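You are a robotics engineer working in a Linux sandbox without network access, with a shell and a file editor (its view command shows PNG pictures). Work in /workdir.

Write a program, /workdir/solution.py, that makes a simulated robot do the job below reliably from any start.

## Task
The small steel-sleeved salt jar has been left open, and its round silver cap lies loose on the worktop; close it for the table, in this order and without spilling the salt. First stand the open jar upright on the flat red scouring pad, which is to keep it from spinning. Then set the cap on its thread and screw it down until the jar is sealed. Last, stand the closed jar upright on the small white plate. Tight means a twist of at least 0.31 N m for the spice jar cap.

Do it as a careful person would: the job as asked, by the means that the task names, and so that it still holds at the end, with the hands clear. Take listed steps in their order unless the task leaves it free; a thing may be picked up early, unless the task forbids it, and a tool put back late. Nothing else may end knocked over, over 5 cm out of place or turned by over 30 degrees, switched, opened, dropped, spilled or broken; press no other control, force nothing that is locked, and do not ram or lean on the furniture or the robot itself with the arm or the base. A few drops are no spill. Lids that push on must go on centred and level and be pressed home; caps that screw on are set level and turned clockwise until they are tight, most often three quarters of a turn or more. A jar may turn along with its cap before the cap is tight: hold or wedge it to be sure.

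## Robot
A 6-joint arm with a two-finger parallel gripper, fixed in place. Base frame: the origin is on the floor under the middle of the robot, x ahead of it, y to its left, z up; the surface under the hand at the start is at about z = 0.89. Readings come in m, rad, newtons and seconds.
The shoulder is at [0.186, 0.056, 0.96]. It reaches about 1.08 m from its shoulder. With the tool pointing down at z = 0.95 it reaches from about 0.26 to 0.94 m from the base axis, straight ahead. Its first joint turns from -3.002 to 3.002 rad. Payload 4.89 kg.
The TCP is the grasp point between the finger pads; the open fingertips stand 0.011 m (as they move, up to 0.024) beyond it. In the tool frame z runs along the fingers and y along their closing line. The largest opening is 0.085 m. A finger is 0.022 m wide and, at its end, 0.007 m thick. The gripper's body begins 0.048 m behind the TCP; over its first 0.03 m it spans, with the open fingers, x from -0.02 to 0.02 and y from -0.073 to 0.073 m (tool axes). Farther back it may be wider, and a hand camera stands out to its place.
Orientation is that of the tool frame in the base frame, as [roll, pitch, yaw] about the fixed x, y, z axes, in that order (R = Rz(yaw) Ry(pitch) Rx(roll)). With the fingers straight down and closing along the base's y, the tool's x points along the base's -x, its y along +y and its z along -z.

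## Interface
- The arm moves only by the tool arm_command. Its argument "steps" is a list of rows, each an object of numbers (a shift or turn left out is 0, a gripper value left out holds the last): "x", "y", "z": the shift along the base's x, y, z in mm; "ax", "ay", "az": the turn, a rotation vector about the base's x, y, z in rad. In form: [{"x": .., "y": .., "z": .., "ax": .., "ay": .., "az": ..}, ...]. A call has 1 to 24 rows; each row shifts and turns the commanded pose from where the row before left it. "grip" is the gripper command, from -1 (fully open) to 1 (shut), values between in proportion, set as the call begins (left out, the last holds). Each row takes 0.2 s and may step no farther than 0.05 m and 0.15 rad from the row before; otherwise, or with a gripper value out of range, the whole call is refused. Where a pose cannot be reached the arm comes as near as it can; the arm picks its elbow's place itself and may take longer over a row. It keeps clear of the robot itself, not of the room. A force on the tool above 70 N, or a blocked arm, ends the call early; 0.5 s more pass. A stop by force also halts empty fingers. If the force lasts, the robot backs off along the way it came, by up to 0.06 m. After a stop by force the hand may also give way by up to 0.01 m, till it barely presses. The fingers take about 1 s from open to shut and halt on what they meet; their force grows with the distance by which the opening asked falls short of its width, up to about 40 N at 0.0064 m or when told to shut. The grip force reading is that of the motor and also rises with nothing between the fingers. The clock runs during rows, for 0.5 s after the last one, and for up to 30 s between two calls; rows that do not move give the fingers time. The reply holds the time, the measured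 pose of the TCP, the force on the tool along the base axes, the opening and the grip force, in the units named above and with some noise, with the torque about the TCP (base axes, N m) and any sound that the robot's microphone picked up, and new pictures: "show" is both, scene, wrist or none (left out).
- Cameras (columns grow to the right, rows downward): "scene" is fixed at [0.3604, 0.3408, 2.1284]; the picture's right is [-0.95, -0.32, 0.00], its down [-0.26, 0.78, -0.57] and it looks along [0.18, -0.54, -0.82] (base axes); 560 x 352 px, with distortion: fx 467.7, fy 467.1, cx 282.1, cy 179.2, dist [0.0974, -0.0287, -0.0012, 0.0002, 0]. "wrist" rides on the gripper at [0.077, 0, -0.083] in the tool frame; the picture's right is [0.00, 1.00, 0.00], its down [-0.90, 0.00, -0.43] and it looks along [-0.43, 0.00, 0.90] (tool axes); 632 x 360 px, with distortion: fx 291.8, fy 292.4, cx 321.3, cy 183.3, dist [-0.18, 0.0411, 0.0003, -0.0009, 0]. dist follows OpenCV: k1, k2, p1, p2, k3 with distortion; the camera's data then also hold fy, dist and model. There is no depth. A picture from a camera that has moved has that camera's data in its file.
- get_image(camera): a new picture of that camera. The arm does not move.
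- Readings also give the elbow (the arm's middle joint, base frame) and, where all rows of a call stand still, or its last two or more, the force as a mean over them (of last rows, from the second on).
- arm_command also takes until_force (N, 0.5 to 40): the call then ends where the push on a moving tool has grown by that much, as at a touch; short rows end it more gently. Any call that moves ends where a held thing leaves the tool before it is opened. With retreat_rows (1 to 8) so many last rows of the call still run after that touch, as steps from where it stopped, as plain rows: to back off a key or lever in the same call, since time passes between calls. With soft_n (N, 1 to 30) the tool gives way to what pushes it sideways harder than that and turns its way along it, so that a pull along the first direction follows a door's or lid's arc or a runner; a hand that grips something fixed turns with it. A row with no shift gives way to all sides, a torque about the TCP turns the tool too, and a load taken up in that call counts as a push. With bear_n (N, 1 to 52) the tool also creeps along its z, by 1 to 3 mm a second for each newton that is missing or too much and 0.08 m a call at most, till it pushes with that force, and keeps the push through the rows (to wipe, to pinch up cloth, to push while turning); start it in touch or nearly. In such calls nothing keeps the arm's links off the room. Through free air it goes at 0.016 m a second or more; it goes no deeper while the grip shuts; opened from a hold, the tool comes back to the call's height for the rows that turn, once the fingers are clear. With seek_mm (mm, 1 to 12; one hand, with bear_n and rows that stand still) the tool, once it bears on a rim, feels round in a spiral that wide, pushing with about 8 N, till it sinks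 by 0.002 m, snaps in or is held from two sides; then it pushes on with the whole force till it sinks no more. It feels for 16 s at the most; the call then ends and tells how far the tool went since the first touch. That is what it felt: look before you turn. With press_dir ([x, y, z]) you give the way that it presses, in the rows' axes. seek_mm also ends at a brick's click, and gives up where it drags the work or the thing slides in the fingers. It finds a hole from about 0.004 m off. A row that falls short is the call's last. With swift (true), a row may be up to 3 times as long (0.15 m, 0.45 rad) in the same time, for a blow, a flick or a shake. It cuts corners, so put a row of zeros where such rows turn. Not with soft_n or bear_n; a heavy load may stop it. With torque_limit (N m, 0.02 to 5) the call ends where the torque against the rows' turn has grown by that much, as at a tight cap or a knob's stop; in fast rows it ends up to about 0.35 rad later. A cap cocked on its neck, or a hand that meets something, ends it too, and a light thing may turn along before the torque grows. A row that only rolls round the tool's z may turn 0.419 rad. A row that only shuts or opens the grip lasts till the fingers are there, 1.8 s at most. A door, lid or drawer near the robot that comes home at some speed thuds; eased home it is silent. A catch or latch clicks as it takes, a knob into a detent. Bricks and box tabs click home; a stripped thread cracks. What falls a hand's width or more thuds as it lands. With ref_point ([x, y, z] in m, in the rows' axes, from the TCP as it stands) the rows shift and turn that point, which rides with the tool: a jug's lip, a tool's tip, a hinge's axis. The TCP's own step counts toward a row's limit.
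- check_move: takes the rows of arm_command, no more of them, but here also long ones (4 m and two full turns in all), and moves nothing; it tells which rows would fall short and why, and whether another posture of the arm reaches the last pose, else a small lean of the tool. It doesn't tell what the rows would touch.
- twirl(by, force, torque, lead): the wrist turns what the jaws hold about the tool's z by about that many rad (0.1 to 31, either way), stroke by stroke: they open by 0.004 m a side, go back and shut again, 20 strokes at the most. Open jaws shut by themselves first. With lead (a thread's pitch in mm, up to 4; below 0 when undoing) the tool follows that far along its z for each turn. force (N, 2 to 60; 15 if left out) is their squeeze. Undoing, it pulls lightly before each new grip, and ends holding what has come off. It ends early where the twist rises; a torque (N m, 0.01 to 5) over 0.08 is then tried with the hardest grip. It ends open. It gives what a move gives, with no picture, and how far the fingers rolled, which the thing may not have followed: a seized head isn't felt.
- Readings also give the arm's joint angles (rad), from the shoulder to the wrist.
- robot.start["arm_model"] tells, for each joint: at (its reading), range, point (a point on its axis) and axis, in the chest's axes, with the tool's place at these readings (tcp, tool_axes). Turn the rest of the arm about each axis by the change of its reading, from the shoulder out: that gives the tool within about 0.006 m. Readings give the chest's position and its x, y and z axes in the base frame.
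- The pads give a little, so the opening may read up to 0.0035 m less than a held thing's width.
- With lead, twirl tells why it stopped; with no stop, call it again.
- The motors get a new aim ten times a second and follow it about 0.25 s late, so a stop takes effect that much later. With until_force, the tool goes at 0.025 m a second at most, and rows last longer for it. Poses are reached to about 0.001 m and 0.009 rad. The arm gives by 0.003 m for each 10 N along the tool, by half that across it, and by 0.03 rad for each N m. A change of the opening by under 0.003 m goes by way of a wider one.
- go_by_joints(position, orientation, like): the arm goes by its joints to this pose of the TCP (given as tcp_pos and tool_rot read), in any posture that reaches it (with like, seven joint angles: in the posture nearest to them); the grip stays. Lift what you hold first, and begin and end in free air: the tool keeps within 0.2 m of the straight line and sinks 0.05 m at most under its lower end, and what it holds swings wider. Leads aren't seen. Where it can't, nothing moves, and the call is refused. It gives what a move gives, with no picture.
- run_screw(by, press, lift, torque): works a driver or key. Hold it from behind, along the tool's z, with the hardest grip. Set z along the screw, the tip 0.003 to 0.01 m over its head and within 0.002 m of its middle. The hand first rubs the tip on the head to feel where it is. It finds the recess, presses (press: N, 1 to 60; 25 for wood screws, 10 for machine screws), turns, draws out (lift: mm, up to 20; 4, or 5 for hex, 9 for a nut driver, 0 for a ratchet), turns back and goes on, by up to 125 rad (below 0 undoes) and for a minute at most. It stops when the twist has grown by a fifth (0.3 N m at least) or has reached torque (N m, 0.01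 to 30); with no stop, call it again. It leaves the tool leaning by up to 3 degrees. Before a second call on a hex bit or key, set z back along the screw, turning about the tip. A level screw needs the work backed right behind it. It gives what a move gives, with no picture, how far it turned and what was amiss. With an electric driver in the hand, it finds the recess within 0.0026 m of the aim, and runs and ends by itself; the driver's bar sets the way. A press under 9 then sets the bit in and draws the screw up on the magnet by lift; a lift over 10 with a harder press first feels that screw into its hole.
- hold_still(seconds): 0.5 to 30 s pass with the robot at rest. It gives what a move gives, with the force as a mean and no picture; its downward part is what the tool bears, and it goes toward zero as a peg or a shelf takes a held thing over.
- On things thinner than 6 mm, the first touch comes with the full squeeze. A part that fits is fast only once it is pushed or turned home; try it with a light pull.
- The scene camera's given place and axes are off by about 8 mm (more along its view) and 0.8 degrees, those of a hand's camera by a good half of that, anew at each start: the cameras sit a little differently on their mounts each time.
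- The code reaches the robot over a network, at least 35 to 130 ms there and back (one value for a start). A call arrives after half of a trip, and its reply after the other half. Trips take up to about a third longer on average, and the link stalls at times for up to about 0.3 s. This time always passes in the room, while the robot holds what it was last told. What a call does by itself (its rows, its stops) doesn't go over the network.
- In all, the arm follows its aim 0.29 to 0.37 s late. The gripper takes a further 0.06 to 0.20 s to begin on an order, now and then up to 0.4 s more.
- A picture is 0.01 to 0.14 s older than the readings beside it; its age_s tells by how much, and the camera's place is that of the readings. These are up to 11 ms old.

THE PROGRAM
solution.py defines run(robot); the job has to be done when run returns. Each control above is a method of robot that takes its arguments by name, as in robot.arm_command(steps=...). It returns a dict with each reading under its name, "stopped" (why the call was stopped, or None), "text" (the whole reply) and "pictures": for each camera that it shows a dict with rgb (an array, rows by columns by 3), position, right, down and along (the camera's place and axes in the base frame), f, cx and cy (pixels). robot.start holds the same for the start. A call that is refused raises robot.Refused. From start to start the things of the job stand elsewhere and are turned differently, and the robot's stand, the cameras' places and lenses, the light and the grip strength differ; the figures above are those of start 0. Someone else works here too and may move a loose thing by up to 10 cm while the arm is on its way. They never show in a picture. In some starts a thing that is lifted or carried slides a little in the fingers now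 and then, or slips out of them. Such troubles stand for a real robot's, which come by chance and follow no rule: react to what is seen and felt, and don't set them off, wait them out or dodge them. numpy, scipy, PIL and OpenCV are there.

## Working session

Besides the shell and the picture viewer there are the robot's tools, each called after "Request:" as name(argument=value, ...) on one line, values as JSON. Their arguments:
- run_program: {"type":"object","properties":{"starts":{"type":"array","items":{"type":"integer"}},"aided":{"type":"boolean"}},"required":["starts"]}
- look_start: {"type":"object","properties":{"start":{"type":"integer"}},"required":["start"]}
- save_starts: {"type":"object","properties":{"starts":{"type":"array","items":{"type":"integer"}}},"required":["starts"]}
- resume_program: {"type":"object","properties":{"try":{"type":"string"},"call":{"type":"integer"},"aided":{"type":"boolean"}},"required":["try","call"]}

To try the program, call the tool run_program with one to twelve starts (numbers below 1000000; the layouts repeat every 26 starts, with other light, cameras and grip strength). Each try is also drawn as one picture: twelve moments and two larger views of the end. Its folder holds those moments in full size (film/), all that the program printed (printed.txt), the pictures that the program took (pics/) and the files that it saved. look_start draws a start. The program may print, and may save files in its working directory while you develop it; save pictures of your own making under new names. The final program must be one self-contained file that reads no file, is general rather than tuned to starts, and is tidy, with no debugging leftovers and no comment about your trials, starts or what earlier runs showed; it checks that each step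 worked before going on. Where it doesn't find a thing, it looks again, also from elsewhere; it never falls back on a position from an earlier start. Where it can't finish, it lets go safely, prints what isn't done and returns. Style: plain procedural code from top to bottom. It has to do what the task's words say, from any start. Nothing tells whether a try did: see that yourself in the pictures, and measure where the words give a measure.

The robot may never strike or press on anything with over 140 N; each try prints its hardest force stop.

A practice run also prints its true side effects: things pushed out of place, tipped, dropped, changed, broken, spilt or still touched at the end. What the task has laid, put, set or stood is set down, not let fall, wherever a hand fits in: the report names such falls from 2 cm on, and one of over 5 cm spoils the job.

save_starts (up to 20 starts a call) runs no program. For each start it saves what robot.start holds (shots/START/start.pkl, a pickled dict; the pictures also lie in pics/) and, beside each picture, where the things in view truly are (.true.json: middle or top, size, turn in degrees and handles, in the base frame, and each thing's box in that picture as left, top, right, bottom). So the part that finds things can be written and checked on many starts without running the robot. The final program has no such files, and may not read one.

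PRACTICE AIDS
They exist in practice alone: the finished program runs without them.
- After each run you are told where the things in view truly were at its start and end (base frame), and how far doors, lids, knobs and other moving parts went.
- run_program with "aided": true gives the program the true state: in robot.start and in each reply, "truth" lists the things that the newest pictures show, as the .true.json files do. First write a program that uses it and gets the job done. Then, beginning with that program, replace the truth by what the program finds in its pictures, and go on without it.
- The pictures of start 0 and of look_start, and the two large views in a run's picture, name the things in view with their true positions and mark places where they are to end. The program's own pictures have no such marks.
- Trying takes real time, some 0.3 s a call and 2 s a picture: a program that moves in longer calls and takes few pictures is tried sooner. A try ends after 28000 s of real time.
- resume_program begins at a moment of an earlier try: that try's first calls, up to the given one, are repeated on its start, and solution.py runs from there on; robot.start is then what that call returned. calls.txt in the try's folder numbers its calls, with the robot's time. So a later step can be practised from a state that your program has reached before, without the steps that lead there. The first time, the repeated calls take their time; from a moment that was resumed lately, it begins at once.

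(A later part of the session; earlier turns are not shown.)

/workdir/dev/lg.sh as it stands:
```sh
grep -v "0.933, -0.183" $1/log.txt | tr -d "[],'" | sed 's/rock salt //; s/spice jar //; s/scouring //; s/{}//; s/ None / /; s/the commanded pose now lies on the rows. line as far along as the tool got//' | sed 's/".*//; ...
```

View /workdir/dev/z.jpg

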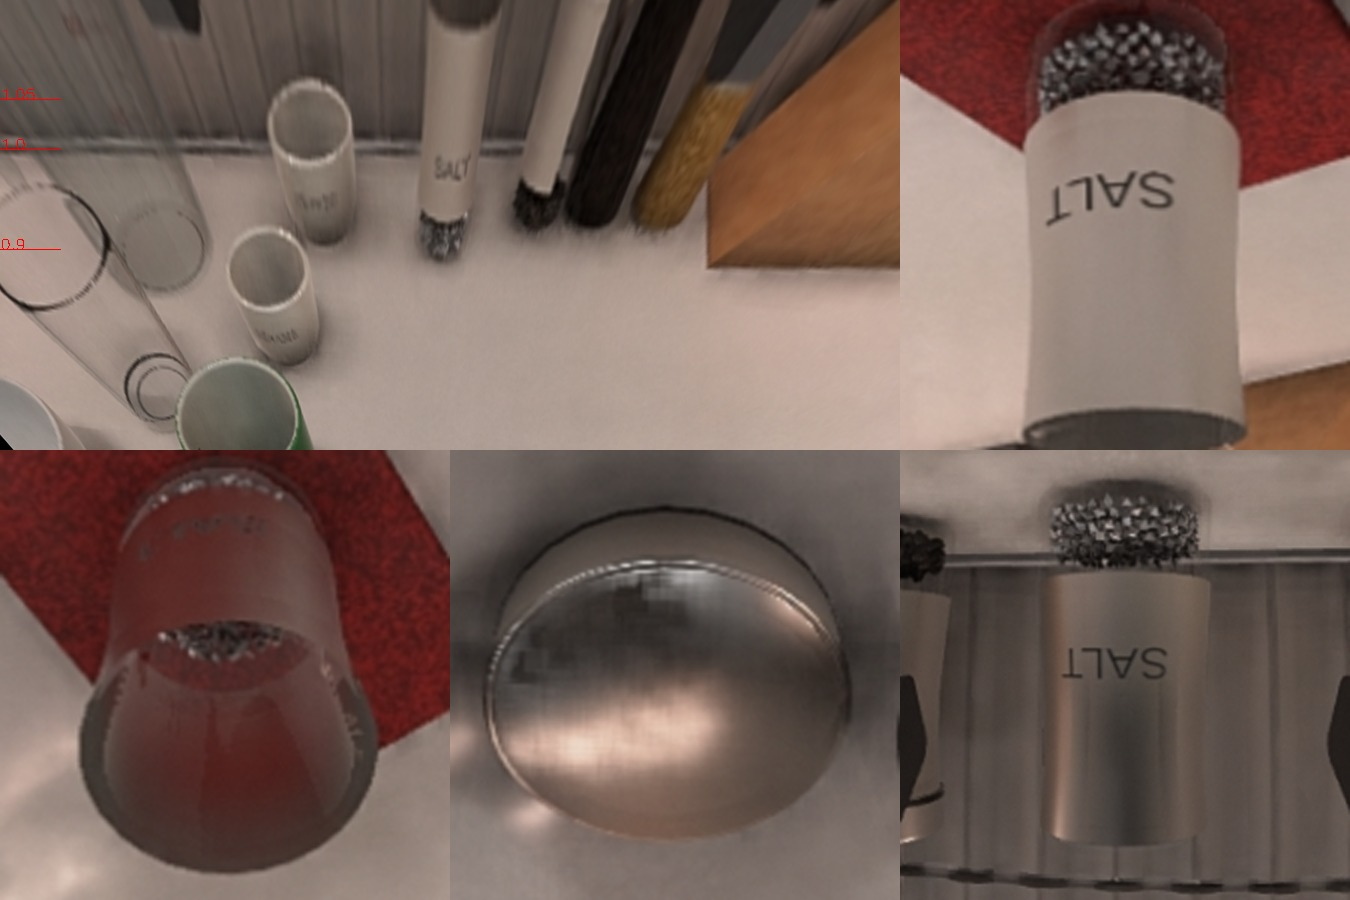

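```bash
cd /workdir; cat > dev/aid1.py <<'E'
import numpy as np, pickle
from scipy.spatial.transform import Rotation
UP=np.array([0,0,1.0]); DIP=np.radians(42); TOP=0.89
st={}
def note(*a):
    with open('log.txt','a') as f: print(*a,file=f)
def flat(h): return np.array([np.cos(h),np.sin(h),0.0])
def axes_for(heading,dip=np.pi/2):
    z=flat(heading)*np.cos(dip)-UP*np.sin(dip); y=flat(heading+np.pi/2)
    return np.column_stack([np.cross(y,z),y,z])
def here(): return np.array(st['r']['tcp_pos'])
def axes_now(): return Rotation.from_euler('xyz',st['r']['tool_rot']).as_matrix()
def keep(r):
    st['r']=r
    extra=[l for l in r['text'].split('\n') if not l.startswith(('time_s','tcp_pos','tool_rot','ft_force','wrist_torque','opening','grasp_force','joint angles','elbow','chest','joints allow','stopped'))]
    note(*[r[k] for k in('time_s','tcp_pos','tool_rot','ft_force','wrist_torque','opening','grasp_force')],r['joint angles'][6],r['stopped'],extra)
    return r
def command(robot,rows,**o):
    r=keep(robot.arm_command(steps=rows,**o))
    if r['stopped'] or 'bear_n' in o: st['aim'],st['axes']=here(),axes_now()
    return r
def move(robot,pos,axes=None,step=0.04,turn=0.12,near=0.003,**o):
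    axes=st['axes'] if axes is None else axes; pos=np.array(pos,float)
    for _ in range(3):
        d=pos-st['aim']; w=Rotation.from_matrix(axes@st['axes'].T).as_rotvec()
        n=max(1,int(np.ceil(max(np.linalg.norm(d)/step,np.linalg.norm(w)/turn))))
        rows=[dict(zip(('x','y','z','ax','ay','az'),map(float,np.r_[d*1000,w]/n)))]*n+[{}]
        st['aim'],st['axes']=pos,axes
        for i in range(0,len(rows),24):
            if command(robot,rows[i:i+24],**o)['stopped']: return False
        if np.linalg.norm(pos-here())<near and Rotation.from_matrix(axes@axes_now().T).magnitude()<0.02: break
        st['aim'],st['axes']=here(),axes_now()
    return True
def grip(robot,w): return command(robot,[{}],grip=float(np.clip(1-2*w/0.085,-1,1)))
T={}
def look(robot,tag,cam='wrist'):
    r=robot.get_image(camera=cam); st['n']=st.get('n',0)+1
    p=dict(r['pictures'][cam])
    import cv2
    p['rgb']=cv2.imencode('.png',p['rgb'])[1]
    seen={}
    for t in r['truth']:
        n={'rock salt jar':'jar','scouring pad':'pad','side plate':'plate','spice jar cap':'cap','peppercorn jar':'pcorn','ladle':'ladle','mug':'mug'}.get(t['name'])
        if n=='cap' and t['centre'][2]>0.98 and np.hypot(*t['centre'][:2])>0.9: continue
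        if n: seen[n]=t
    for n,t in seen.items():
        if n not in T or T[n]['centre']!=t['centre'] or T[n]['yaw']!=t['yaw']:
            big=n in T and np.linalg.norm(np.subtract(T[n]['centre'],t['centre']))>0.004
            note('   T',tag,n,t['centre'],t['yaw'],t['tilt'],'MOVED' if big else '')
        T[n]=t
    pickle.dump(dict(pic=p,T=dict(T),seen=list(seen),r={k:v for k,v in st['r'].items() if k not in('pictures','truth','text')}),open(f"{st['n']:02d}_{tag}.pkl",'wb'))
def at(n): return np.array(T[n]['centre'][:2]+[0.0])
def bearing(p): return np.arctan2(p[1],p[0]-0.06)
def slant_heading(p):
    r=np.hypot(p[0]-0.06,p[1]); L=0.18
    return bearing(p)-np.arccos(np.clip((r*r+L*L-0.42**2)/(2*r*L),-1,1))
def wrap(a): return (a+np.pi)%(2*np.pi)-np.pi
def fetch(robot,h,z,tag):
    R=axes_for(h,DIP); u=flat(h)
    for k in range(3):
        j=at('jar')
        move(robot,j-0.10*u+UP*(z+0.03),R,grip=1-2*0.064/0.085); look(robot,tag+'2')
        if np.linalg.norm(j-at('jar'))>0.01: continue
        move(robot,j-0.05*u+UP*(z+0.004),R); look(robot,tag+'3')
        if np.linalg.norm(j-at('jar'))<0.01: break
    j=at('jar')
    move(robot,j-0.008*u+UP*z,R,step=0.012); look(robot,tag+'4')
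    grip(robot,0); look(robot,tag+'5')
def put(robot,name,z,tag,off=None):
    for k in range(4):
        p=at(name)+(0 if off is None else off()); h=slant_heading(p); u=flat(h)
        ok=move(robot,p-0.008*u+UP*(z+0.022),axes_for(h,DIP),step=0.025,turn=0.08); look(robot,tag)
        if not ok: note('CARRY STOP'); look(robot,'slip','scene'); return None
        if np.linalg.norm(p-at(name)-(0 if off is None else off()))<0.008: break
    command(robot,[{'z':-1.5}]*22,until_force=3)
    grip(robot,0.075); look(robot,tag+'r')
    move(robot,here()-0.06*u+UP*0.035); look(robot,tag+'b')
    move(robot,p-0.1*u+UP*1.07); look(robot,tag+'c')
    return p,h
def run(robot):
    keep(robot.start); st['aim'],st['axes']=here(),axes_now()
    look(robot,'scene','scene')
    b=bearing(at('pad'))
    for k,db in enumerate((-0.3,0.3)):
        move(robot,[0.06,0,1.19]+0.37*flat(b+db),axes_for(b+db)); look(robot,f'S{k}')
    pad=at('pad'); r=np.hypot(pad[0]-0.06,pad[1]); c=[0.06,0,1.08]+min(r,0.53)*flat(b)
    for k,dh in enumerate((1.2,-0.1,-1.4)):
        move(robot,c-0.03*flat(b+dh)-UP*0.07*(k==1),axes_for(b+dh),turn=0.145); look(robot,f'K{k}')
    b=bearing(at('cap'))
    move(robot,[0.06,0,1.11]+0.52*flat(b),axes_for(b,np.radians(60)),turn=0.145); look(robot,'J0')
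    wall=np.radians(T['cap']['yaw']+90) if abs(T['cap']['yaw']+135)<5 else 0.0
    j=at('jar'); h=wall-np.radians(10)
    move(robot,j-0.22*flat(h)+UP*1.05,axes_for(h,np.radians(50))); look(robot,'J1')
    if 'pcorn' in T and np.linalg.norm(at('pcorn')-at('jar'))<0.088: h=wall-np.radians(20)
    z=0.965
    fetch(robot,h,z,'J')
    if not move(robot,here()+UP*0.01,step=0.006): note('LIFT STOP')
    if not move(robot,here()-0.05*flat(h)+UP*0.006,step=0.02): note('LIFT STOP')
    j=here(); 
    if not move(robot,j-max(0,j@flat(wall)-0.8)*flat(wall)+UP*0.012,step=0.025): note('LIFT STOP')
    look(robot,'P0')
    def off():
        a=np.radians(T['pad']['yaw']); e=[flat(a),flat(a+np.pi/2)]
        over=at('pad')@flat(wall)-(at('pcorn')@flat(wall)-0.933+0.68)
        full=-sum(np.sign(v@flat(wall))*v*l*min(1,2*abs(v@flat(wall))) for v,l in zip(e,(0.043,0.018)))
        return full*np.clip(over/-(full@flat(wall)),0,1)
    res=put(robot,'pad',z+0.009,'P',off)
    if res is None: return
    p,h=res
    move(robot,p-0.07*flat(h)+UP*1.07,axes_for(h)); look(robot,'M0')
    for k in range(3):
        c=at('cap'); d=at('jar')-c; q1=bearing(c)-0.27
        hc=q1+np.clip(wrap(np.arctan2(d[1],d[0])-q1),-2.6,2.6)
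        move(robot,c+UP*1.06,axes_for(hc),turn=0.145,grip=1-2*0.066/0.085); look(robot,'C0')
        if np.linalg.norm(c-at('cap'))>0.01: continue
        move(robot,c+UP*0.955,axes_for(hc)); look(robot,'C1')
        if np.linalg.norm(c-at('cap'))<0.01: break
    move(robot,at('cap')+UP*0.9135,step=0.015); look(robot,'C2')
    grip(robot,0); zc=here()[2]-TOP
    ok=move(robot,here()*[1,1,0]+UP*1.075,step=0.03); look(robot,'C3')
    for k in range(3):
        j=at('jar'); r=np.hypot(j[0]-0.06,j[1]); q1=bearing(j)-np.arcsin(0.134/r)
        ok=ok and move(robot,j+UP*1.075,axes_for(q1+0.0),step=0.03,turn=0.145); look(robot,'M1')
        ok=ok and move(robot,j+UP*1.075,axes_for(q1+1.45),step=0.03,turn=0.145); look(robot,'M2')
        if np.linalg.norm(j-at('jar'))<0.01: break
    if not ok: note('CAP STOP'); look(robot,'slip','scene'); return
    j=at('jar')
    move(robot,j+UP*(0.995+zc+0.011),step=0.02,near=0.0007); look(robot,'M3')
    command(robot,[{'z':-1.5}]*14,until_force=3); note('touch',round(here()[2]-zc-0.995,4)); look(robot,'M4')
    F=st['r']['grasp_force']; bear=float(min(36,0.83*F)); note('F',F)
    command(robot,[{}]*2+[{'az':-0.2}]*15,bear_n=10,torque_limit=0.3)
    p=here()
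    grip(robot,0.066)
    move(robot,p+UP*0.01,axes_for(q1+0.7),turn=0.145)
    move(robot,p+UP*0.001,near=0.001); look(robot,'M5')
    grip(robot,0)
    command(robot,[{}]*2+[{'az':-0.2}]*5,bear_n=15,torque_limit=0.3)
    for k in range(3):
        command(robot,[{}]*6,bear_n=bear)
        r=command(robot,[{'az':-0.08}]*7,bear_n=bear,torque_limit=0.35); look(robot,'M6')
        if r['stopped']: break
    p=here()
    grip(robot,0.075)
    move(robot,p+UP*0.05); look(robot,'M7')
    j=at('jar'); h=slant_heading(j)
    move(robot,j-0.07*flat(h)+UP*1.08,axes_for(h),turn=0.145); look(robot,'M8')
    move(robot,j-0.10*flat(h)+UP*1.07,axes_for(h,DIP),turn=0.145); look(robot,'F1')
    fetch(robot,h,z+0.004,'F')
    if not move(robot,here()+UP*0.022,step=0.01): note('LIFT STOP')
    look(robot,'L0'); look(robot,'L0s','scene')
    res=put(robot,'plate',z+0.003,'L')
    look(robot,'end','scene')
E
cp dev/aid1.py solution.py
```

```text
(no output)
```

Request:
run_program(starts=[4,7,8,9], aided=true)

```text
start 4: the program ran to its end; ended at 126 s after 102 calls; force stops 0; side effects: none; picture: runs/011_start4/film.png
truly, at the start (base frame, m): rock salt jar middle [0.908, -0.046, 0.938], turned -65.0 degrees; scouring pad middle [0.75, -0.185, 0.895], turned 165.0 degrees; side plate middle [0.429, -0.462, 0.9], turned 128.0 degrees; narrow turner middle [0.794, -0.149, 1.327], turned -38.0 degrees; serving spoon middle [0.796, -0.101, 1.323], turned -38.0 degrees; wide turner middle [0.796, -0.194, 1.32], turned -38.0 degrees; ladle middle [0.793, -0.064, 1.326], turned -38.0 degrees; wooden spatula middle [0.795, -0.245, 1.285], turned -38.0 degrees; spice jar cap middle [0.54, -0.08, 0.897], turned -90.0 degrees; palm scrubber middle [0.786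, -0.282, 1.36], turned -150.0 degrees; palm scrubber middle [0.804, -0.313, 1.352], turned -150.0 degrees; cotton glove middle [0.785, -0.384, 1.342], its own corners [[0.731, -0.334, 1.339], [0.747, -0.365, 1.267], [0.822, -0.426, 1.265], [0.811, -0.397, 1.436]], 22% lying open
truly, at the end (base frame, m): rock salt jar middle [0.429, -0.462, 0.944], turned 162.0 degrees; scouring pad middle [0.749, -0.186, 0.895], turned 163.0 degrees; side plate middle [0.429, -0.462, 0.9], turned 128.0 degrees; spice jar cap middle [0.429, -0.462, 1.0], turned -19.0 degrees
truly, parts that move: pepper mill head turns from 0 (shut) to 360 (open) degrees: 0 at the start, 0 to 0 on the way, 0 at the end; sesame mill head turns from 0 (shut) to 360 (open) degrees: -0 at the start, -0 to -0 on the way, -0 at the end

start 7: the program ran to its end; ended at 124 s after 104 calls; force stops 0; side effects: none; picture: runs/011_start7/film.png
truly, at the start (base frame, m): rock salt jar middle [0.69, -0.674, 0.938], turned 101.0 degrees; scouring pad middle [0.309, -0.556, 0.895], turned 73.0 degrees; side plate middle [0.176, -0.876, 0.9], turned -21.0 degrees; ladle middle [0.551, -0.571, 1.326], turned -83.0 degrees; mug middle [0.566, -0.325, 0.937], turned 65.0 degrees; serving spoon middle [0.527, -0.599, 1.323], turned -83.0 degrees; narrow turner middle [0.492, -0.632, 1.327], turned -83.0 degrees; wide turner middle [0.461, -0.665, 1.32], turned -83.0 degrees; spice jar cap middle [0.361, -0.403, 0.897], turned -135.0 degrees; cereal bowl middle [0.714, -0.191, 0.921], turned -135.0 degrees; tumbler middle [0.728, -0.332, 0.936], turned -135.0 degrees; wooden spatula middle [0.424, -0.7, 1.285], turned -83.0 degrees; sesame pinch pot middle [0.686, -0.459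, 0.913], turned -135.0 degrees
truly, at the end (base frame, m): rock salt jar middle [0.174, -0.876, 0.944], turned -4.0 degrees; scouring pad middle [0.308, -0.556, 0.895], turned 71.0 degrees; side plate middle [0.176, -0.876, 0.9], turned -21.0 degrees; spice jar cap middle [0.174, -0.876, 1.0], turned 4.0 degrees; rubber glove middle [0.241, -0.877, 1.285], its own corners [[0.22, -0.801, 1.217], [0.209, -0.817, 1.226], [0.258, -0.942, 1.149], [0.26, -0.907, 1.449]], 15% lying open; rubber glove middle [0.266, -0.883, 1.285], its own corners [[0.25, -0.806, 1.217], [0.246, -0.853, 1.448], [0.293, -0.945, 1.149], [0.291, -0.918, 1.234]], 16% lying open; slotted wooden block middle [0.393, -0.923, 0.985], turned -135.0 degrees; cotton glove middle [0.319, -0.791, 1.342], its own corners [[0.316, -0.718, 1.339], [0.306, -0.751, 1.267], [0.316, -0.847, 1.265], [0.329, -0.819, 1.436]], 22% lying open; small tongs middle [0.254, -1.072, 1.021], turned -135.0 degrees; small tongs arm middle [0.247, -1.079, 1.014], turned to -0.0 degrees (shut 0.0, open 3.0); cotton glove middle [0.344, -0.811, 1.342], its own corners [[0.348, -0.755, 1.265], [0.335, -0.783, 1.436], [0.347, -0.885, 1.339], [0.358, -0.851, 1.267]], 23% lying open; long tongs middle [0.249, -1.095, 1.068], turned -135.0 degrees; steel straw middle [0.273, -1.083, 1.044], turned -134.0 degrees; rattan coaster middle [0.318, -1.027, 0.926], turned 25.0 degrees; rattan coaster middle [0.319, -1.024, 0.918], turned -15.0 degrees; rice paddle middle [0.22, -1.097, 0.996], turned -137.0 degrees
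truly, parts that move: pepper mill head turns from 0 (shut) to 360 (open) degrees: 0 at the start, 0 to 0 on the way, 0 at the end; sesame mill head turns from 0 (shut) to 360 (open) degrees: -0 at the start, -0 to -0 on the way, -0 at the end; small tongs arm turns from 0 (shut) to 3 (open) degrees: -0 at the start, -0 to -0 on the way, -0 at the end

start 8: the program ran to its end; ended at 60 s after 51 calls; force stops 0; side effects: none; picture: runs/011_start8/film.png
truly, at the start (base frame, m): rock salt jar middle [0.948, -0.064, 0.938], turned -92.0 degrees; scouring pad middle [0.648, -0.337, 0.895], turned -23.0 degrees; side plate middle [0.746, -0.551, 0.9], turned -59.0 degrees; cereal bowl middle [0.64, 0.32, 0.921], turned -90.0 degrees; mug middle [0.63, 0.12, 0.937], turned 110.0 degrees; kitchen scale tare button middle [0.604, 0.455, 0.909], slid to -0.0 (shut 0.0, open 0.002); tumbler middle [0.75, 0.23, 0.936], turned -90.0 degrees
truly, at the end (base frame, m): rock salt jar middle [0.648, -0.338, 0.947], turned -102.0 degrees; scouring pad middle [0.648, -0.337, 0.894], turned -23.0 degrees; side plate middle [0.746, -0.551, 0.9], turned -59.0 degrees; spice jar cap middle [0.598, -0.218, 0.897], turned -104.0 degrees; wooden spatula middle [0.795, -0.245, 1.285], turned -38.0 degrees; wide turner middle [0.796, -0.194, 1.32], turned -38.0 degrees; palm scrubber middle [0.804, -0.313, 1.352], turned -150.0 degrees; rubber glove middle [0.79, -0.5, 1.285], its own corners [[0.722, -0.461, 1.217], [0.725, -0.48, 1.226], [0.849, -0.534, 1.149], [0.825, -0.508, 1.449]], 15% lying open; palm scrubber middle [0.786, -0.282, 1.36], turned -150.0 degrees; cotton glove middle [0.785, -0.384, 1.342], its own corners [[0.731, -0.334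, 1.339], [0.747, -0.365, 1.267], [0.822, -0.426, 1.265], [0.811, -0.397, 1.436]], 22% lying open; rubber glove middle [0.812, -0.487, 1.285], its own corners [[0.746, -0.444, 1.217], [0.777, -0.479, 1.448], [0.876, -0.512, 1.149], [0.855, -0.494, 1.234]], 16% lying open; sesame mill head middle [0.94, -0.257, 1.053], turned to -0.0 degrees (shut 0.0, open 360.0); cotton glove middle [0.817, -0.38, 1.342], its own corners [[0.78, -0.338, 1.265], [0.791, -0.367, 1.436], [0.871, -0.43, 1.339], [0.855, -0.399, 1.267]], 23% lying open; narrow turner middle [0.794, -0.149, 1.327], turned -38.0 degrees; pepper mill head middle [0.94, -0.188, 1.053], turned to 0.0 degrees (shut 0.0, open 360.0); sesame mill middle [0.94, -0.257, 0.959], turned -90.0 degrees
truly, parts that move: kitchen scale tare button slides from 0 (shut) to 2 (open) mm: -0 at the start, -0 to -0 on the way, -0 at the end; sesame mill head turns from 0 (shut) to 360 (open) degrees: -0 at the start, -0 to -0 on the way, -0 at the end; pepper mill head turns from 0 (shut) to 360 (open) degrees: 0 at the start, 0 to 0 on the way, 0 at the end; cutlery drawer slides from 0 (shut) to 420 (open) mm: 0 at the start, 0 to 0 on the way, 0 at the end

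start 9: the program ran to its end; ended at 129 s after 102 calls; force stops 0; side effects: none; picture: runs/011_start9/film.png
truly, at the start (base frame, m): rock salt jar middle [1.019, -0.105, 0.938], turned 143.0 degrees; scouring pad middle [0.423, -0.173, 0.895], turned 47.0 degrees; side plate middle [0.69, -0.538, 0.9], turned -139.0 degrees; wooden spatula middle [0.845, -0.295, 1.285], turned -38.0 degrees; spice jar cap middle [0.59, -0.13, 0.897], turned -90.0 degrees; wide turner middle [0.846, -0.244, 1.32], turned -38.0 degrees; palm scrubber middle [0.836, -0.332, 1.36], turned -150.0 degrees; narrow turner middle [0.844, -0.199, 1.327], turned -38.0 degrees; serving spoon middle [0.846, -0.151, 1.323], turned -38.0 degrees; palm scrubber middle [0.854, -0.363, 1.352], turned -150.0 degrees; cotton glove middle [0.835, -0.434, 1.342], its own corners [[0.781, -0.384, 1.339], [0.797, -0.415, 1.267], [0.872, -0.476, 1.265], [0.861, -0.447, 1.436]], 22% lying open; ladle middle [0.843, -0.114, 1.326], turned -38.0 degrees; cotton glove middle [0.867, -0.43, 1.342], its own corners [[0.83, -0.388, 1.265], [0.841, -0.417, 1.436], [0.921, -0.48, 1.339], [0.905, -0.449, 1.267]], 23% lying open; rubber glove middle [0.84, -0.55, 1.285], its own corners [[0.772, -0.511, 1.217], [0.775, -0.53, 1.226], [0.899, -0.584, 1.149], [0.875, -0.558, 1.449]], 15% lying open
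truly, at the end (base frame, m): rock salt jar middle [0.689, -0.538, 0.944], turned 51.0 degrees; scouring pad middle [0.423, -0.174, 0.895], turned 46.0 degrees; side plate middle [0.69, -0.538, 0.9], turned -139.0 degrees; spice jar cap middle [0.689, -0.538, 1.0], turned -141.0 degrees; rubber glove middle [0.84, -0.55, 1.285], its own corners [[0.772, -0.511, 1.217], [0.775, -0.53, 1.226], [0.899, -0.584, 1.149], [0.875, -0.558, 1.449]], 15% lying open; rubber glove middle [0.862, -0.537, 1.285], its own corners [[0.796, -0.494, 1.217], [0.827, -0.529, 1.448], [0.926, -0.562, 1.149], [0.905, -0.544, 1.234]], 16% lying open; cotton glove middle [0.835, -0.434, 1.342], its own corners [[0.781, -0.384, 1.339], [0.797, -0.415, 1.267], [0.872, -0.476, 1.265], [0.861, -0.447, 1.436]], 22% lying open; wooden spatula middle [0.845, -0.295, 1.285], turned -38.0 degrees; palm scrubber middle [0.854, -0.363, 1.352], turned -150.0 degrees; cotton glove middle [0.867, -0.43, 1.342], its own corners [[0.83, -0.388, 1.265], [0.841, -0.417, 1.436], [0.921, -0.48, 1.339], [0.905, -0.449, 1.267]], 23% lying open; palm scrubber middle [0.836, -0.332, 1.36], turned -150.0 degrees; slotted wooden block middle [0.98, -0.475, 0.985], turned -90.0 degrees; wide turner middle [0.846, -0.244, 1.32], turned -38.0 degrees; sesame mill head middle [0.99, -0.307, 1.053], turned to -0.0 degrees (shut 0.0, open 360.0); small tongs middle [0.987, -0.679, 1.021], turned -90.0 degrees; narrow turner middle [0.844, -0.199, 1.327], turned -38.0 degrees
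truly, parts that move: pepper mill head turns from 0 (shut) to 360 (open) degrees: 0 at the start, 0 to 0 on the way, 0 at the end; sesame mill head turns from 0 (shut) to 360 (open) degrees: -0 at the start, -0 to -0 on the way, -0 at the end; small tongs arm turns from 0 (shut) to 3 (open) degrees: -0 at the start, -0 to -0 on the way, -0 at the end
```

```bash
cd /workdir; sh dev/lg.sh runs/011_start8 170 | tail -16; for s in 4 7 9; do echo; echo == $s; grep -E "^F |touch|STOP|T M[3-7] (jar|cap)|pcorn|torque grew|reach" runs/011_start$s/log.txt | tr -d "[],'" | cut -c1-110; done
```

```text
40.0 0.6409 -0.334 0.9757 -3.141 0.836 2.621 0.1 -0.1 -0.4 0.02 -0.03 0.01 0.0461 23.7 -0.19 stopped in row 16: the force on the tool changed by as much as was ask
41.5 0.6409 -0.334 0.9758 3.142 0.835 2.621 0.3 -0.6 -0.9 0.0 -0.01 0.0 0.0753 0.0 -0.19 mean force: -0.19 0.22 0.25
   T Pr jar 0.648 -0.338 0.947 -102.0 0 MOVED
   T Pr pad 0.648 -0.337 0.894 -23.0 0 
42.9 0.5888 -0.3034 1.0104 -3.141 0.836 2.621 -0.6 -0.7 -0.6 -0.02 0.01 0.0 0.0755 0.0 -0.216 
44.3 0.562 -0.2867 1.07 3.141 0.835 2.622 0.3 0.3 0.2 -0.01 -0.01 -0.03 0.0755 0.2 -0.234 
46.8 0.5868 -0.3013 1.0706 3.138 0.002 2.619 -1.2 -0.6 0.5 0.04 -0.02 -0.02 0.0755 0.1 -0.222 
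49.0 0.5394 -0.0799 1.0601 -3.142 0.005 1.965 0.7 0.0 0.2 -0.03 -0.03 0.01 0.0663 0.0 0.733 
50.6 0.5406 -0.0798 0.9553 -3.141 0.004 1.967 0.2 0.4 0.4 -0.01 -0.01 0.0 0.0663 0.2 0.733 
52.3 0.5395 -0.0797 0.9138 -3.141 0.004 1.967 0.0 0.4 0.5 0.03 -0.03 -0.04 0.0663 0.1 0.731 
54.4 0.5395 -0.0797 0.914 3.14 0.004 1.967 -0.4 0.2 -0.3 0.02 0.01 0.03 0.0504 24.1 0.731 mean force: 0.02 -0.08 0.16
56.5 0.5388 -0.0781 1.0745 3.141 0.0 1.967 0.1 -0.3 -0.6 -0.01 -0.01 -0.03 0.0504 23.8 0.733 
   T C3 cap 0.539 -0.078 1.058 -90.0 0 MOVED
59.5 0.6431 -0.3276 1.0753 3.141 0.0 2.403 0.2 0.4 -0.1 0.0 0.01 0.0 0.0001 18.3 0.024 stopped in row 11: the held thing left the tool; the commanded pose is
   T M1 cap 0.598 -0.218 0.897 -104.0 0 MOVED
CAP STOP

== 4
   T K1 pcorn 0.933 -0.133 0.938 -90.0 0 
   T M3 cap 0.707 -0.181 1.013 -2.0 0 MOVED
touch 0.0026
   T M4 jar 0.707 -0.182 0.946 -71.0 0 
   T M4 cap 0.707 -0.182 1.005 -2.0 0 MOVED
F 22.8
   T M5 jar 0.706 -0.183 0.947 -76.0 0 
   T M5 cap 0.706 -0.183 1.004 -174.0 0 
   T M6 jar 0.707 -0.182 0.945 -83.0 0 
   T M6 cap 0.707 -0.182 1.001 96.0 0 
   T M6 jar 0.708 -0.182 0.945 -114.0 0 
   T M6 cap 0.708 -0.182 1.001 64.0 0 
   T M6 jar 0.708 -0.183 0.945 -147.0 0 
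   T M6 cap 0.708 -0.183 1.001 32.0 0 
   T M7 jar 0.708 -0.183 0.947 -147.0 0 
   T M7 cap 0.708 -0.183 1.003 32.0 0 

== 7
   T K1 pcorn 0.601 -0.718 0.938 -135.0 0 
   T M3 cap 0.311 -0.555 1.013 -21.0 0 MOVED
touch 0.0026
   T M4 jar 0.309 -0.555 0.946 81.0 0 
   T M4 cap 0.309 -0.555 1.005 -21.0 0 MOVED
F 22.8
   T M5 jar 0.306 -0.557 0.947 74.0 0 
   T M5 cap 0.306 -0.557 1.004 167.0 0 
   T M6 jar 0.309 -0.555 0.945 69.0 0 MOVED
   T M6 cap 0.309 -0.555 1.001 78.0 0 MOVED
   T M6 jar 0.309 -0.556 0.945 40.0 0 
   T M6 cap 0.309 -0.556 1.001 48.0 0 
   T M6 jar 0.309 -0.557 0.945 13.0 0 
   T M6 cap 0.309 -0.557 1.001 21.0 0 
   T M7 jar 0.309 -0.557 0.947 13.0 0 
   T M7 cap 0.309 -0.557 1.003 21.0 0 

== 9
   T J1 pcorn 0.983 -0.183 0.938 -90.0 0 
   T M3 cap 0.423 -0.175 1.013 116.0 0 MOVED
touch 0.0028
   T M4 jar 0.424 -0.174 0.946 57.0 0 
   T M4 cap 0.424 -0.174 1.005 116.0 0 MOVED
F 24.7
   T M5 jar 0.425 -0.175 0.947 52.0 0 
   T M5 cap 0.425 -0.175 1.004 -56.0 0 
   T M6 jar 0.426 -0.177 0.945 47.0 0 
   T M6 cap 0.426 -0.177 1.001 -145.0 0 
   T M6 jar 0.424 -0.177 0.945 16.0 0 
   T M6 cap 0.424 -0.177 1.001 -177.0 0 
   T M6 jar 0.424 -0.177 0.945 -16.0 0 
   T M6 cap 0.424 -0.177 1.001 151.0 0 
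   T M7 jar 0.424 -0.177 0.947 -16.0 0 
   T M7 cap 0.424 -0.177 1.003 151.0 0 
```

```bash
cd /workdir; sh dev/lg.sh runs/011_start4 150 | grep -v "^   T" | sed -n '9,14p;29,48p'; cat runs/011_start4/calls.txt | sed -n '66,76p' | tr '\n' ';'
```

```text
19.0 0.809 -0.0294 0.9953 -3.14 0.834 2.967 -0.7 0.0 0.1 -0.01 0.03 0.01 0.0643 0.0 -0.038 
20.4 0.8575 -0.037 0.9684 -3.14 0.834 2.967 1.0 -0.7 -0.7 -0.05 -0.01 0.02 0.0643 0.1 -0.035 
22.2 0.8994 -0.0446 0.9642 -3.14 0.834 2.967 -0.7 0.0 0.7 0.02 0.03 0.02 0.0643 0.1 -0.033 
24.4 0.8994 -0.0446 0.9644 -3.14 0.834 2.965 -0.3 -0.9 -0.4 -0.01 0.02 0.01 0.0487 22.4 -0.031 mean force: -0.02 -0.2 0.14
25.8 0.8985 -0.0453 0.9739 -3.14 0.834 2.967 0.2 -0.4 -2.1 -0.02 0.01 -0.01 0.0487 22.8 -0.033 
27.4 0.8484 -0.0364 0.9795 -3.14 0.834 2.967 -0.4 0.1 -2.2 -0.04 0.02 0.03 0.0487 23.6 -0.037 
58.6 0.7066 -0.1816 1.0303 -3.141 0.0 -2.168 -0.1 0.3 -0.1 0.01 0.0 0.0 0.0497 23.2 -1.449 
61.0 0.7063 -0.1823 1.022 -3.141 0.0 -2.168 -0.1 0.6 0.9 0.0 0.01 0.01 0.0497 22.8 -1.45 stopped in row 9: the force on the tool changed by as much as
touch 0.0026
F 22.8
65.4 0.7065 -0.1823 1.019 3.14 0.001 1.117 0.7 1.2 7.7 0.06 0.0 0.02 0.0497 22.8 1.548 
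67.2 0.7065 -0.1823 1.0193 3.141 0.001 1.115 -0.4 -0.7 0.2 -0.02 -0.02 0.0 0.0664 0.0 1.552 mean force: 0.09 -0.03 0.42
71.3 0.7056 -0.1828 1.0246 -3.14 0.002 -2.916 0.1 -0.8 -0.7 -0.01 0.01 0.03 0.0664 0.1 -0.702 
72.4 0.7065 -0.182 1.0286 -3.14 0.002 -2.916 -0.4 0.1 -0.4 0.04 -0.01 -0.02 0.0664 0.1 -0.7 
73.6 0.7062 -0.1813 1.0204 -3.14 0.002 -2.916 0.7 0.3 -0.5 0.0 0.0 -0.02 0.0664 0.0 -0.698 
74.7 0.7068 -0.1824 1.0195 3.14 -0.005 -2.918 -0.8 -0.8 0.0 0.01 -0.03 0.02 0.0664 0.1 -0.698 
76.7 0.7069 -0.1825 1.0197 3.14 -0.005 -2.918 0.4 0.2 -0.2 0.0 0.0 0.01 0.0501 22.5 -0.7 mean force: 0.15 -0.26 0.0
78.9 0.7071 -0.1835 1.0171 3.14 -0.002 2.368 -1.8 -0.9 14.2 -0.06 0.03 0.07 0.0501 23.2 0.295 
80.8 0.7072 -0.1833 1.0169 3.138 0.0 2.367 -0.2 0.5 18.5 -0.02 0.02 0.01 0.0501 22.8 0.297 mean force: -0.44 -0.4 17.81
82.9 0.707 -0.183 1.0164 3.136 -0.002 1.815 0.2 0.1 17.2 -0.02 -0.08 0.11 0.0501 22.6 0.848 
84.9 0.7072 -0.1829 1.016 3.136 0.0 1.806 -0.4 0.0 18.0 0.03 0.04 0.02 0.0501 22.6 0.859 mean force: -0.46 0.03 18.66
88.2 0.7075 -0.1829 1.0155 3.136 -0.005 1.253 -0.4 -0.2 20.6 0.02 -0.05 0.15 0.0501 22.7 1.41 
90.3 0.7074 -0.1832 1.0151 3.137 -0.007 1.244 -0.4 1.3 20.0 0.06 -0.02 0.08 0.0501 22.9 1.417 mean force: 0.09 0.43 18.98
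93.2 0.7073 -0.1832 1.0145 3.134 -0.009 0.691 -0.3 0.1 17.5 0.03 -0.05 0.13 0.0501 22.3 1.972 
95.5 0.7072 -0.1832 1.015 3.134 -0.009 0.689 0.4 -0.4 0.5 0.01 -0.01 -0.02 0.0748 0.1 1.974 mean force: -0.04 -0.17 0.37
96.8 0.7062 -0.1825 1.0559 3.134 -0.009 0.689 0.1 0.5 0.0 -0.02 0.0 0.02 0.0748 0.1 1.974 
66 82.9 s arm_command;67 83.0 s get_image;68 84.9 s arm_command;69 88.2 s arm_command;70 88.3 s get_image;71 90.3 s arm_command;72 93.2 s arm_command;73 93.3 s get_image;74 95.5 s arm_command;75 96.8 s arm_command;76 97.9 s arm_command;
```

```bash
cd /workdir; python3 - <<'E'
s=open('dev/aid1.py').read()
s=s[:s.index('def run')]+'''def run(robot):
    keep(robot.start); st['aim'],st['axes']=here(),axes_now()
    look(robot,'a'); j=at('jar'); q1=bearing(j)-0.2
    for w,bear,tl in((0.040,40,0.36),(0.036,40,0.36),(0.036,50,0.42),(0.030,50,0.42),(0.042,50,0.48)):
        note('==',w,bear,tl)
        j=at('jar')
        move(robot,j+UP*1.05,axes_for(q1+0.3),turn=0.145,grip=1-2*w/0.085)
        move(robot,j+UP*1.04,near=0.001)
        command(robot,[{'z':-1.5}]*14,until_force=4)
        command(robot,[{}]*8,bear_n=bear); look(robot,'b')
        command(robot,[{'az':-0.06}]*8,bear_n=bear,torque_limit=tl); look(robot,'c')
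        command(robot,[{'z':12}]*3)
        st['aim'],st['axes']=here(),axes_now()
        look(robot,'d')
'''
open('solution.py','w').write(s)
E
```

```text
(no output)
```

Request:
resume_program(try="runs/011_start4", call=75, aided=true)

```text
start 4: the program ran to its end; ended at 152 s after 48 calls; force stops 0; side effects: none; picture: runs/012_start4/film.png
truly, at the start (base frame, m): rock salt jar middle [0.908, -0.046, 0.938], turned -65.0 degrees; scouring pad middle [0.75, -0.185, 0.895], turned 165.0 degrees; side plate middle [0.429, -0.462, 0.9], turned 128.0 degrees; narrow turner middle [0.794, -0.149, 1.327], turned -38.0 degrees; serving spoon middle [0.796, -0.101, 1.323], turned -38.0 degrees; wide turner middle [0.796, -0.194, 1.32], turned -38.0 degrees; ladle middle [0.793, -0.064, 1.326], turned -38.0 degrees; wooden spatula middle [0.795, -0.245, 1.285], turned -38.0 degrees; spice jar cap middle [0.54, -0.08, 0.897], turned -90.0 degrees; palm scrubber middle [0.786, -0.282, 1.36], turned -150.0 degrees; palm scrubber middle [0.804, -0.313, 1.352], turned -150.0 degrees; cotton glove middle [0.785, -0.384, 1.342], its own corners [[0.731, -0.334, 1.339], [0.747, -0.365, 1.267], [0.822, -0.426, 1.265], [0.811, -0.397, 1.436]], 22% lying open
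truly, at the end (base frame, m): rock salt jar middle [0.716, -0.187, 0.947], turned -150.0 degrees; scouring pad middle [0.752, -0.188, 0.894], turned 163.0 degrees; spice jar cap middle [0.716, -0.187, 1.003], turned 14.0 degrees; wooden spatula middle [0.795, -0.245, 1.285], turned -38.0 degrees; pepper mill head middle [0.94, -0.188, 1.053], turned to 0.0 degrees (shut 0.0, open 360.0); spice jar cap middle [0.933, -0.133, 0.994], turned -90.0 degrees; sesame mill head middle [0.94, -0.257, 1.053], turned to -0.0 degrees (shut 0.0, open 360.0); wide turner middle [0.796, -0.194, 1.32], turned -40.0 degrees; pepper mill middle [0.94, -0.188, 0.959], turned -90.0 degrees; narrow turner middle [0.794, -0.149, 1.327], turned -38.0 degrees; sesame mill middle [0.94, -0.257, 0.959], turned -90.0 degrees; peppercorn jar middle [0.933, -0.133, 0.938], turned -90.0 degrees; serving spoon middle [0.796, -0.101, 1.323], turned -38.0 degrees; ladle middle [0.793, -0.064, 1.326], turned -38.0 degrees; palm scrubber middle [0.786, -0.282, 1.36], turned -150.0 degrees; palm scrubber middle [0.804, -0.313, 1.352], turned -150.0 degrees
truly, parts that move: pepper mill head turns from 0 (shut) to 360 (open) degrees: 0 at the start, 0 to 0 on the way, 0 at the end; sesame mill head turns from 0 (shut) to 360 (open) degrees: -0 at the start, -0 to -0 on the way, -0 at the end
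```

```bash
cd /workdir; sh dev/lg.sh runs/012_start4 130 | grep -vE "T . (pad|plate|pcorn|mug)" | awk '!($4>1.036 && $1!="T")'
```

```text
   T a jar 0.708 -0.183 0.947 -147.0 0 
   T a cap 0.708 -0.183 1.003 32.0 0 
   T a ladle 0.793 -0.064 1.326 -38.0 0 
== 0.04 40 0.36
105.6 0.7079 -0.1823 1.0318 -3.14 -0.005 2.969 -0.6 0.2 0.6 0.0 -0.01 -0.02 0.0399 0.3 -0.3 stopped in row 9: the force on the too
108.6 0.7089 -0.1824 1.0299 -3.133 0.009 2.969 -2.7 2.3 39.1 0.06 0.13 0.0 0.0437 8.9 -0.298 mean force: -2.72 1.89 32.82
   T b jar 0.709 -0.184 0.945 -147.0 0 
   T b cap 0.709 -0.184 1.001 32.0 0 
110.1 0.7098 -0.1829 1.0311 -3.135 0.011 2.861 -1.3 -0.5 6.8 0.05 0.06 0.0 0.0391 1.0 -0.192 stopped in row 3: the torque grew by 
   T c jar 0.71 -0.184 0.945 -148.0 0 
   T c cap 0.71 -0.184 1.001 25.0 0 
   T d jar 0.71 -0.184 0.947 -148.0 0 
   T d cap 0.71 -0.184 1.003 25.0 0 
== 0.036 40 0.36
116.1 0.7096 -0.1839 1.0322 -3.141 0.001 2.966 -0.1 -0.7 1.1 0.03 0.02 0.03 0.0363 0.1 -0.3 stopped in row 9: the force on the too
119.2 0.7107 -0.1848 1.0306 -3.14 0.009 2.967 -2.5 1.6 37.4 0.17 0.22 0.02 0.0385 7.8 -0.3 mean force: -2.41 1.45 32.34
   T b jar 0.711 -0.185 0.945 -148.0 0 
   T b cap 0.711 -0.185 1.001 25.0 0 
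120.3 0.7119 -0.1849 1.0315 3.141 0.007 2.935 -0.7 0.1 3.8 0.07 0.09 0.03 0.0354 1.0 -0.271 stopped in row 3: the torque grew by t
   T c cap 0.711 -0.185 1.001 22.0 0 
   T d jar 0.711 -0.185 0.947 -148.0 0 
   T d cap 0.711 -0.185 1.003 22.0 0 
== 0.036 50 0.42
126.3 0.7109 -0.1856 1.032 -3.136 0.0 2.972 0.3 -0.2 1.5 0.03 0.04 0.0 0.0354 0.1 -0.305 stopped in row 8: the force on the tool c
128.7 0.7115 -0.1854 1.0305 -3.135 0.012 2.972 -2.6 2.4 48.9 0.06 0.35 -0.01 0.0394 11.0 -0.305 mean force: -2.47 1.86 35.89
   T b jar 0.712 -0.186 0.945 -148.0 0 
   T b cap 0.712 -0.186 1.001 22.0 0 
129.8 0.7129 -0.1851 1.0316 -3.133 0.012 2.945 -1.6 0.7 6.2 0.18 0.05 -0.04 0.0346 0.8 -0.276 stopped in row 3: the torque grew by
   T c cap 0.713 -0.186 1.001 18.0 0 
   T d jar 0.713 -0.186 0.947 -148.0 0 
   T d cap 0.713 -0.186 1.003 19.0 0 
== 0.03 50 0.42
135.8 0.7128 -0.1865 1.0327 -3.137 -0.003 2.967 0.0 0.7 0.9 0.02 -0.01 -0.01 0.0295 0.1 -0.3 stopped in row 9: the force on the to
138.1 0.7133 -0.186 1.031 -3.133 0.009 2.967 -1.5 2.0 48.7 0.07 0.24 -0.02 0.0325 8.6 -0.298 mean force: -2.0 1.33 35.7
   T b jar 0.713 -0.186 0.945 -148.0 0 
   T b cap 0.713 -0.186 1.001 19.0 0 
139.2 0.7147 -0.1869 1.0319 -3.14 0.005 2.946 0.3 1.0 4.7 0.07 0.1 -0.03 0.029 0.0 -0.281 stopped in row 3: the torque grew by the
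   T c jar 0.714 -0.186 0.945 -149.0 0 
   T c cap 0.714 -0.186 1.001 16.0 0 
   T d jar 0.714 -0.187 0.947 -149.0 0 
   T d cap 0.714 -0.187 1.003 16.0 0 
== 0.042 50 0.48
146.3 0.7137 -0.1871 1.0316 -3.142 0.002 2.969 0.3 0.2 1.7 0.0 0.0 0.0 0.0426 0.0 -0.305 stopped in row 9: the force on the tool c
148.7 0.7147 -0.1869 1.0289 -3.14 0.012 2.969 -3.9 1.7 48.9 0.11 0.11 -0.01 0.0474 14.4 -0.304 mean force: -3.34 1.69 35.13
   T b jar 0.715 -0.187 0.945 -149.0 0 
   T b cap 0.715 -0.187 1.001 16.0 0 
149.8 0.7161 -0.1877 1.0307 -3.142 0.014 2.948 -2.1 -0.5 6.6 0.02 0.11 -0.01 0.0417 2.3 -0.284 stopped in row 3: the torque grew b
   T c jar 0.716 -0.187 0.945 -150.0 0 
   T c cap 0.716 -0.187 1.001 14.0 0 
   T d jar 0.716 -0.187 0.947 -150.0 0 
   T d cap 0.716 -0.187 1.003 14.0 0 
```

```bash
cd /workdir; python3 - <<'E'
s=open('dev/aid1.py').read()
a=s.index("    for k in range(3):\n        c=at('cap')"); b=s.index("    j=at('jar'); h=slant_heading(j)")
new='''    for attempt in range(3):
        for k in range(3):
            c=at('cap'); d=at('jar')-c; q1=bearing(c)-0.27
            hc=q1+np.clip(wrap(np.arctan2(d[1],d[0])-q1),-2.6,2.6)
            move(robot,c+UP*1.06,axes_for(hc),turn=0.145,grip=1-2*0.066/0.085); look(robot,'C0')
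            if np.linalg.norm(c-at('cap'))>0.01: continue
            move(robot,c+UP*0.955,axes_for(hc)); look(robot,'C1')
            if np.linalg.norm(c-at('cap'))<0.01: break
        move(robot,at('cap')+UP*0.9135,step=0.015); look(robot,'C2')
        grip(robot,0); zc=here()[2]-TOP
        ok=move(robot,here()*[1,1,0]+UP*0.93,step=0.03); look(robot,'C3')
        d=at('jar')-at('cap'); n=np.linalg.norm(d)
        if n>0.14: ok=ok and move(robot,here()+d*(1-0.13/n),step=0.03)
        ok=ok and move(robot,here()*[1,1,0]+UP*1.075,step=0.03); look(robot,'C4')
        for k in range(3):
            j=at('jar'); r=np.hypot(j[0]-0.06,j[1]); q1=bearing(j)-np.arcsin(0.134/r)
            ok=ok and move(robot,j+UP*1.075,axes_for(q1+1.45),step=0.03,turn=0.145); look(robot,'M2')
            if np.linalg.norm(j-at('jar'))<0.01: break
        if ok:
            j=at('jar')
            ok=move(robot,j+UP*(0.995+zc+0.011),step=0.02,near=0.0007); look(robot,'M3')
        if ok: break
        note('CAP STOP'); move(robot,here()*[1,1,0]+UP*1.1); look(robot,'slip','scene'); look(robot,'slip')
        if T['cap']['tilt']>20: return
    command(robot,[{'z':-1.5}]*14,until_force=3); note('touch',round(here()[2]-zc-0.995,4)); look(robot,'M4')
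    F=st['r']['grasp_force']; note('F',F)
    command(robot,[{}]*2+[{'az':-0.2}]*15,bear_n=8,torque_limit=0.3)
    p=here()
    grip(robot,0.066)
    move(robot,p+UP*0.03,axes_for(q1+1.2),turn=0.145); look(robot,'M5')
    grip(robot,0.038)
    move(robot,at('jar')+UP*1.04,near=0.001)
    command(robot,[{'z':-1.5}]*14,until_force=4)
    command(robot,[{}]*5,bear_n=46)
    r=command(robot,[{'az':-0.1}]*24,bear_n=46,torque_limit=0.38); look(robot,'M6')
    command(robot,[{}]*6,bear_n=46)
    r=command(robot,[{'az':-0.03}]*8,bear_n=46,torque_limit=0.36); look(robot,'M6')
    command(robot,[{'z':15}]*4); st['aim'],st['axes']=here(),axes_now(); look(robot,'M7')
'''
s=s[:a]+new+s[b:]
s=s.replace('''    fetch(robot,h,z,'J')
    if not move(robot,here()+UP*0.01,step=0.006): note('LIFT STOP')
    if not move(robot,here()-0.05*flat(h)+UP*0.006,step=0.02): note('LIFT STOP')
    j=here(); 
    if not move(robot,j-max(0,j@flat(wall)-0.8)*flat(wall)+UP*0.012,step=0.025): note('LIFT STOP')
''','''    for attempt in range(3):
        fetch(robot,h,z,'J')
        ok=move(robot,here()+UP*0.01,step=0.006) and move(robot,here()-0.05*flat(h)+UP*0.006,step=0.02) and move(robot,here()-max(0,here()@flat(wall)-0.8)*flat(wall)+UP*0.012,step=0.025)
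        if ok: break
        note('LIFT STOP'); look(robot,'slip')
        if T['jar']['tilt']>20: return
''')
s=s.replace("if not ok: note('CARRY STOP'); look(robot,'slip','scene'); return None","if not ok: note('CARRY STOP'); look(robot,'slip','scene'); grip(robot,0.085); move(robot,here()-0.08*flat(np.arctan2(st['axes'][1,2],st['axes'][0,2]))+UP*0.05); look(robot,'slip'); return None")
open('dev/aid2.py','w').write(s)
E
cp dev/aid2.py solution.py
```

```text
(no output)
```

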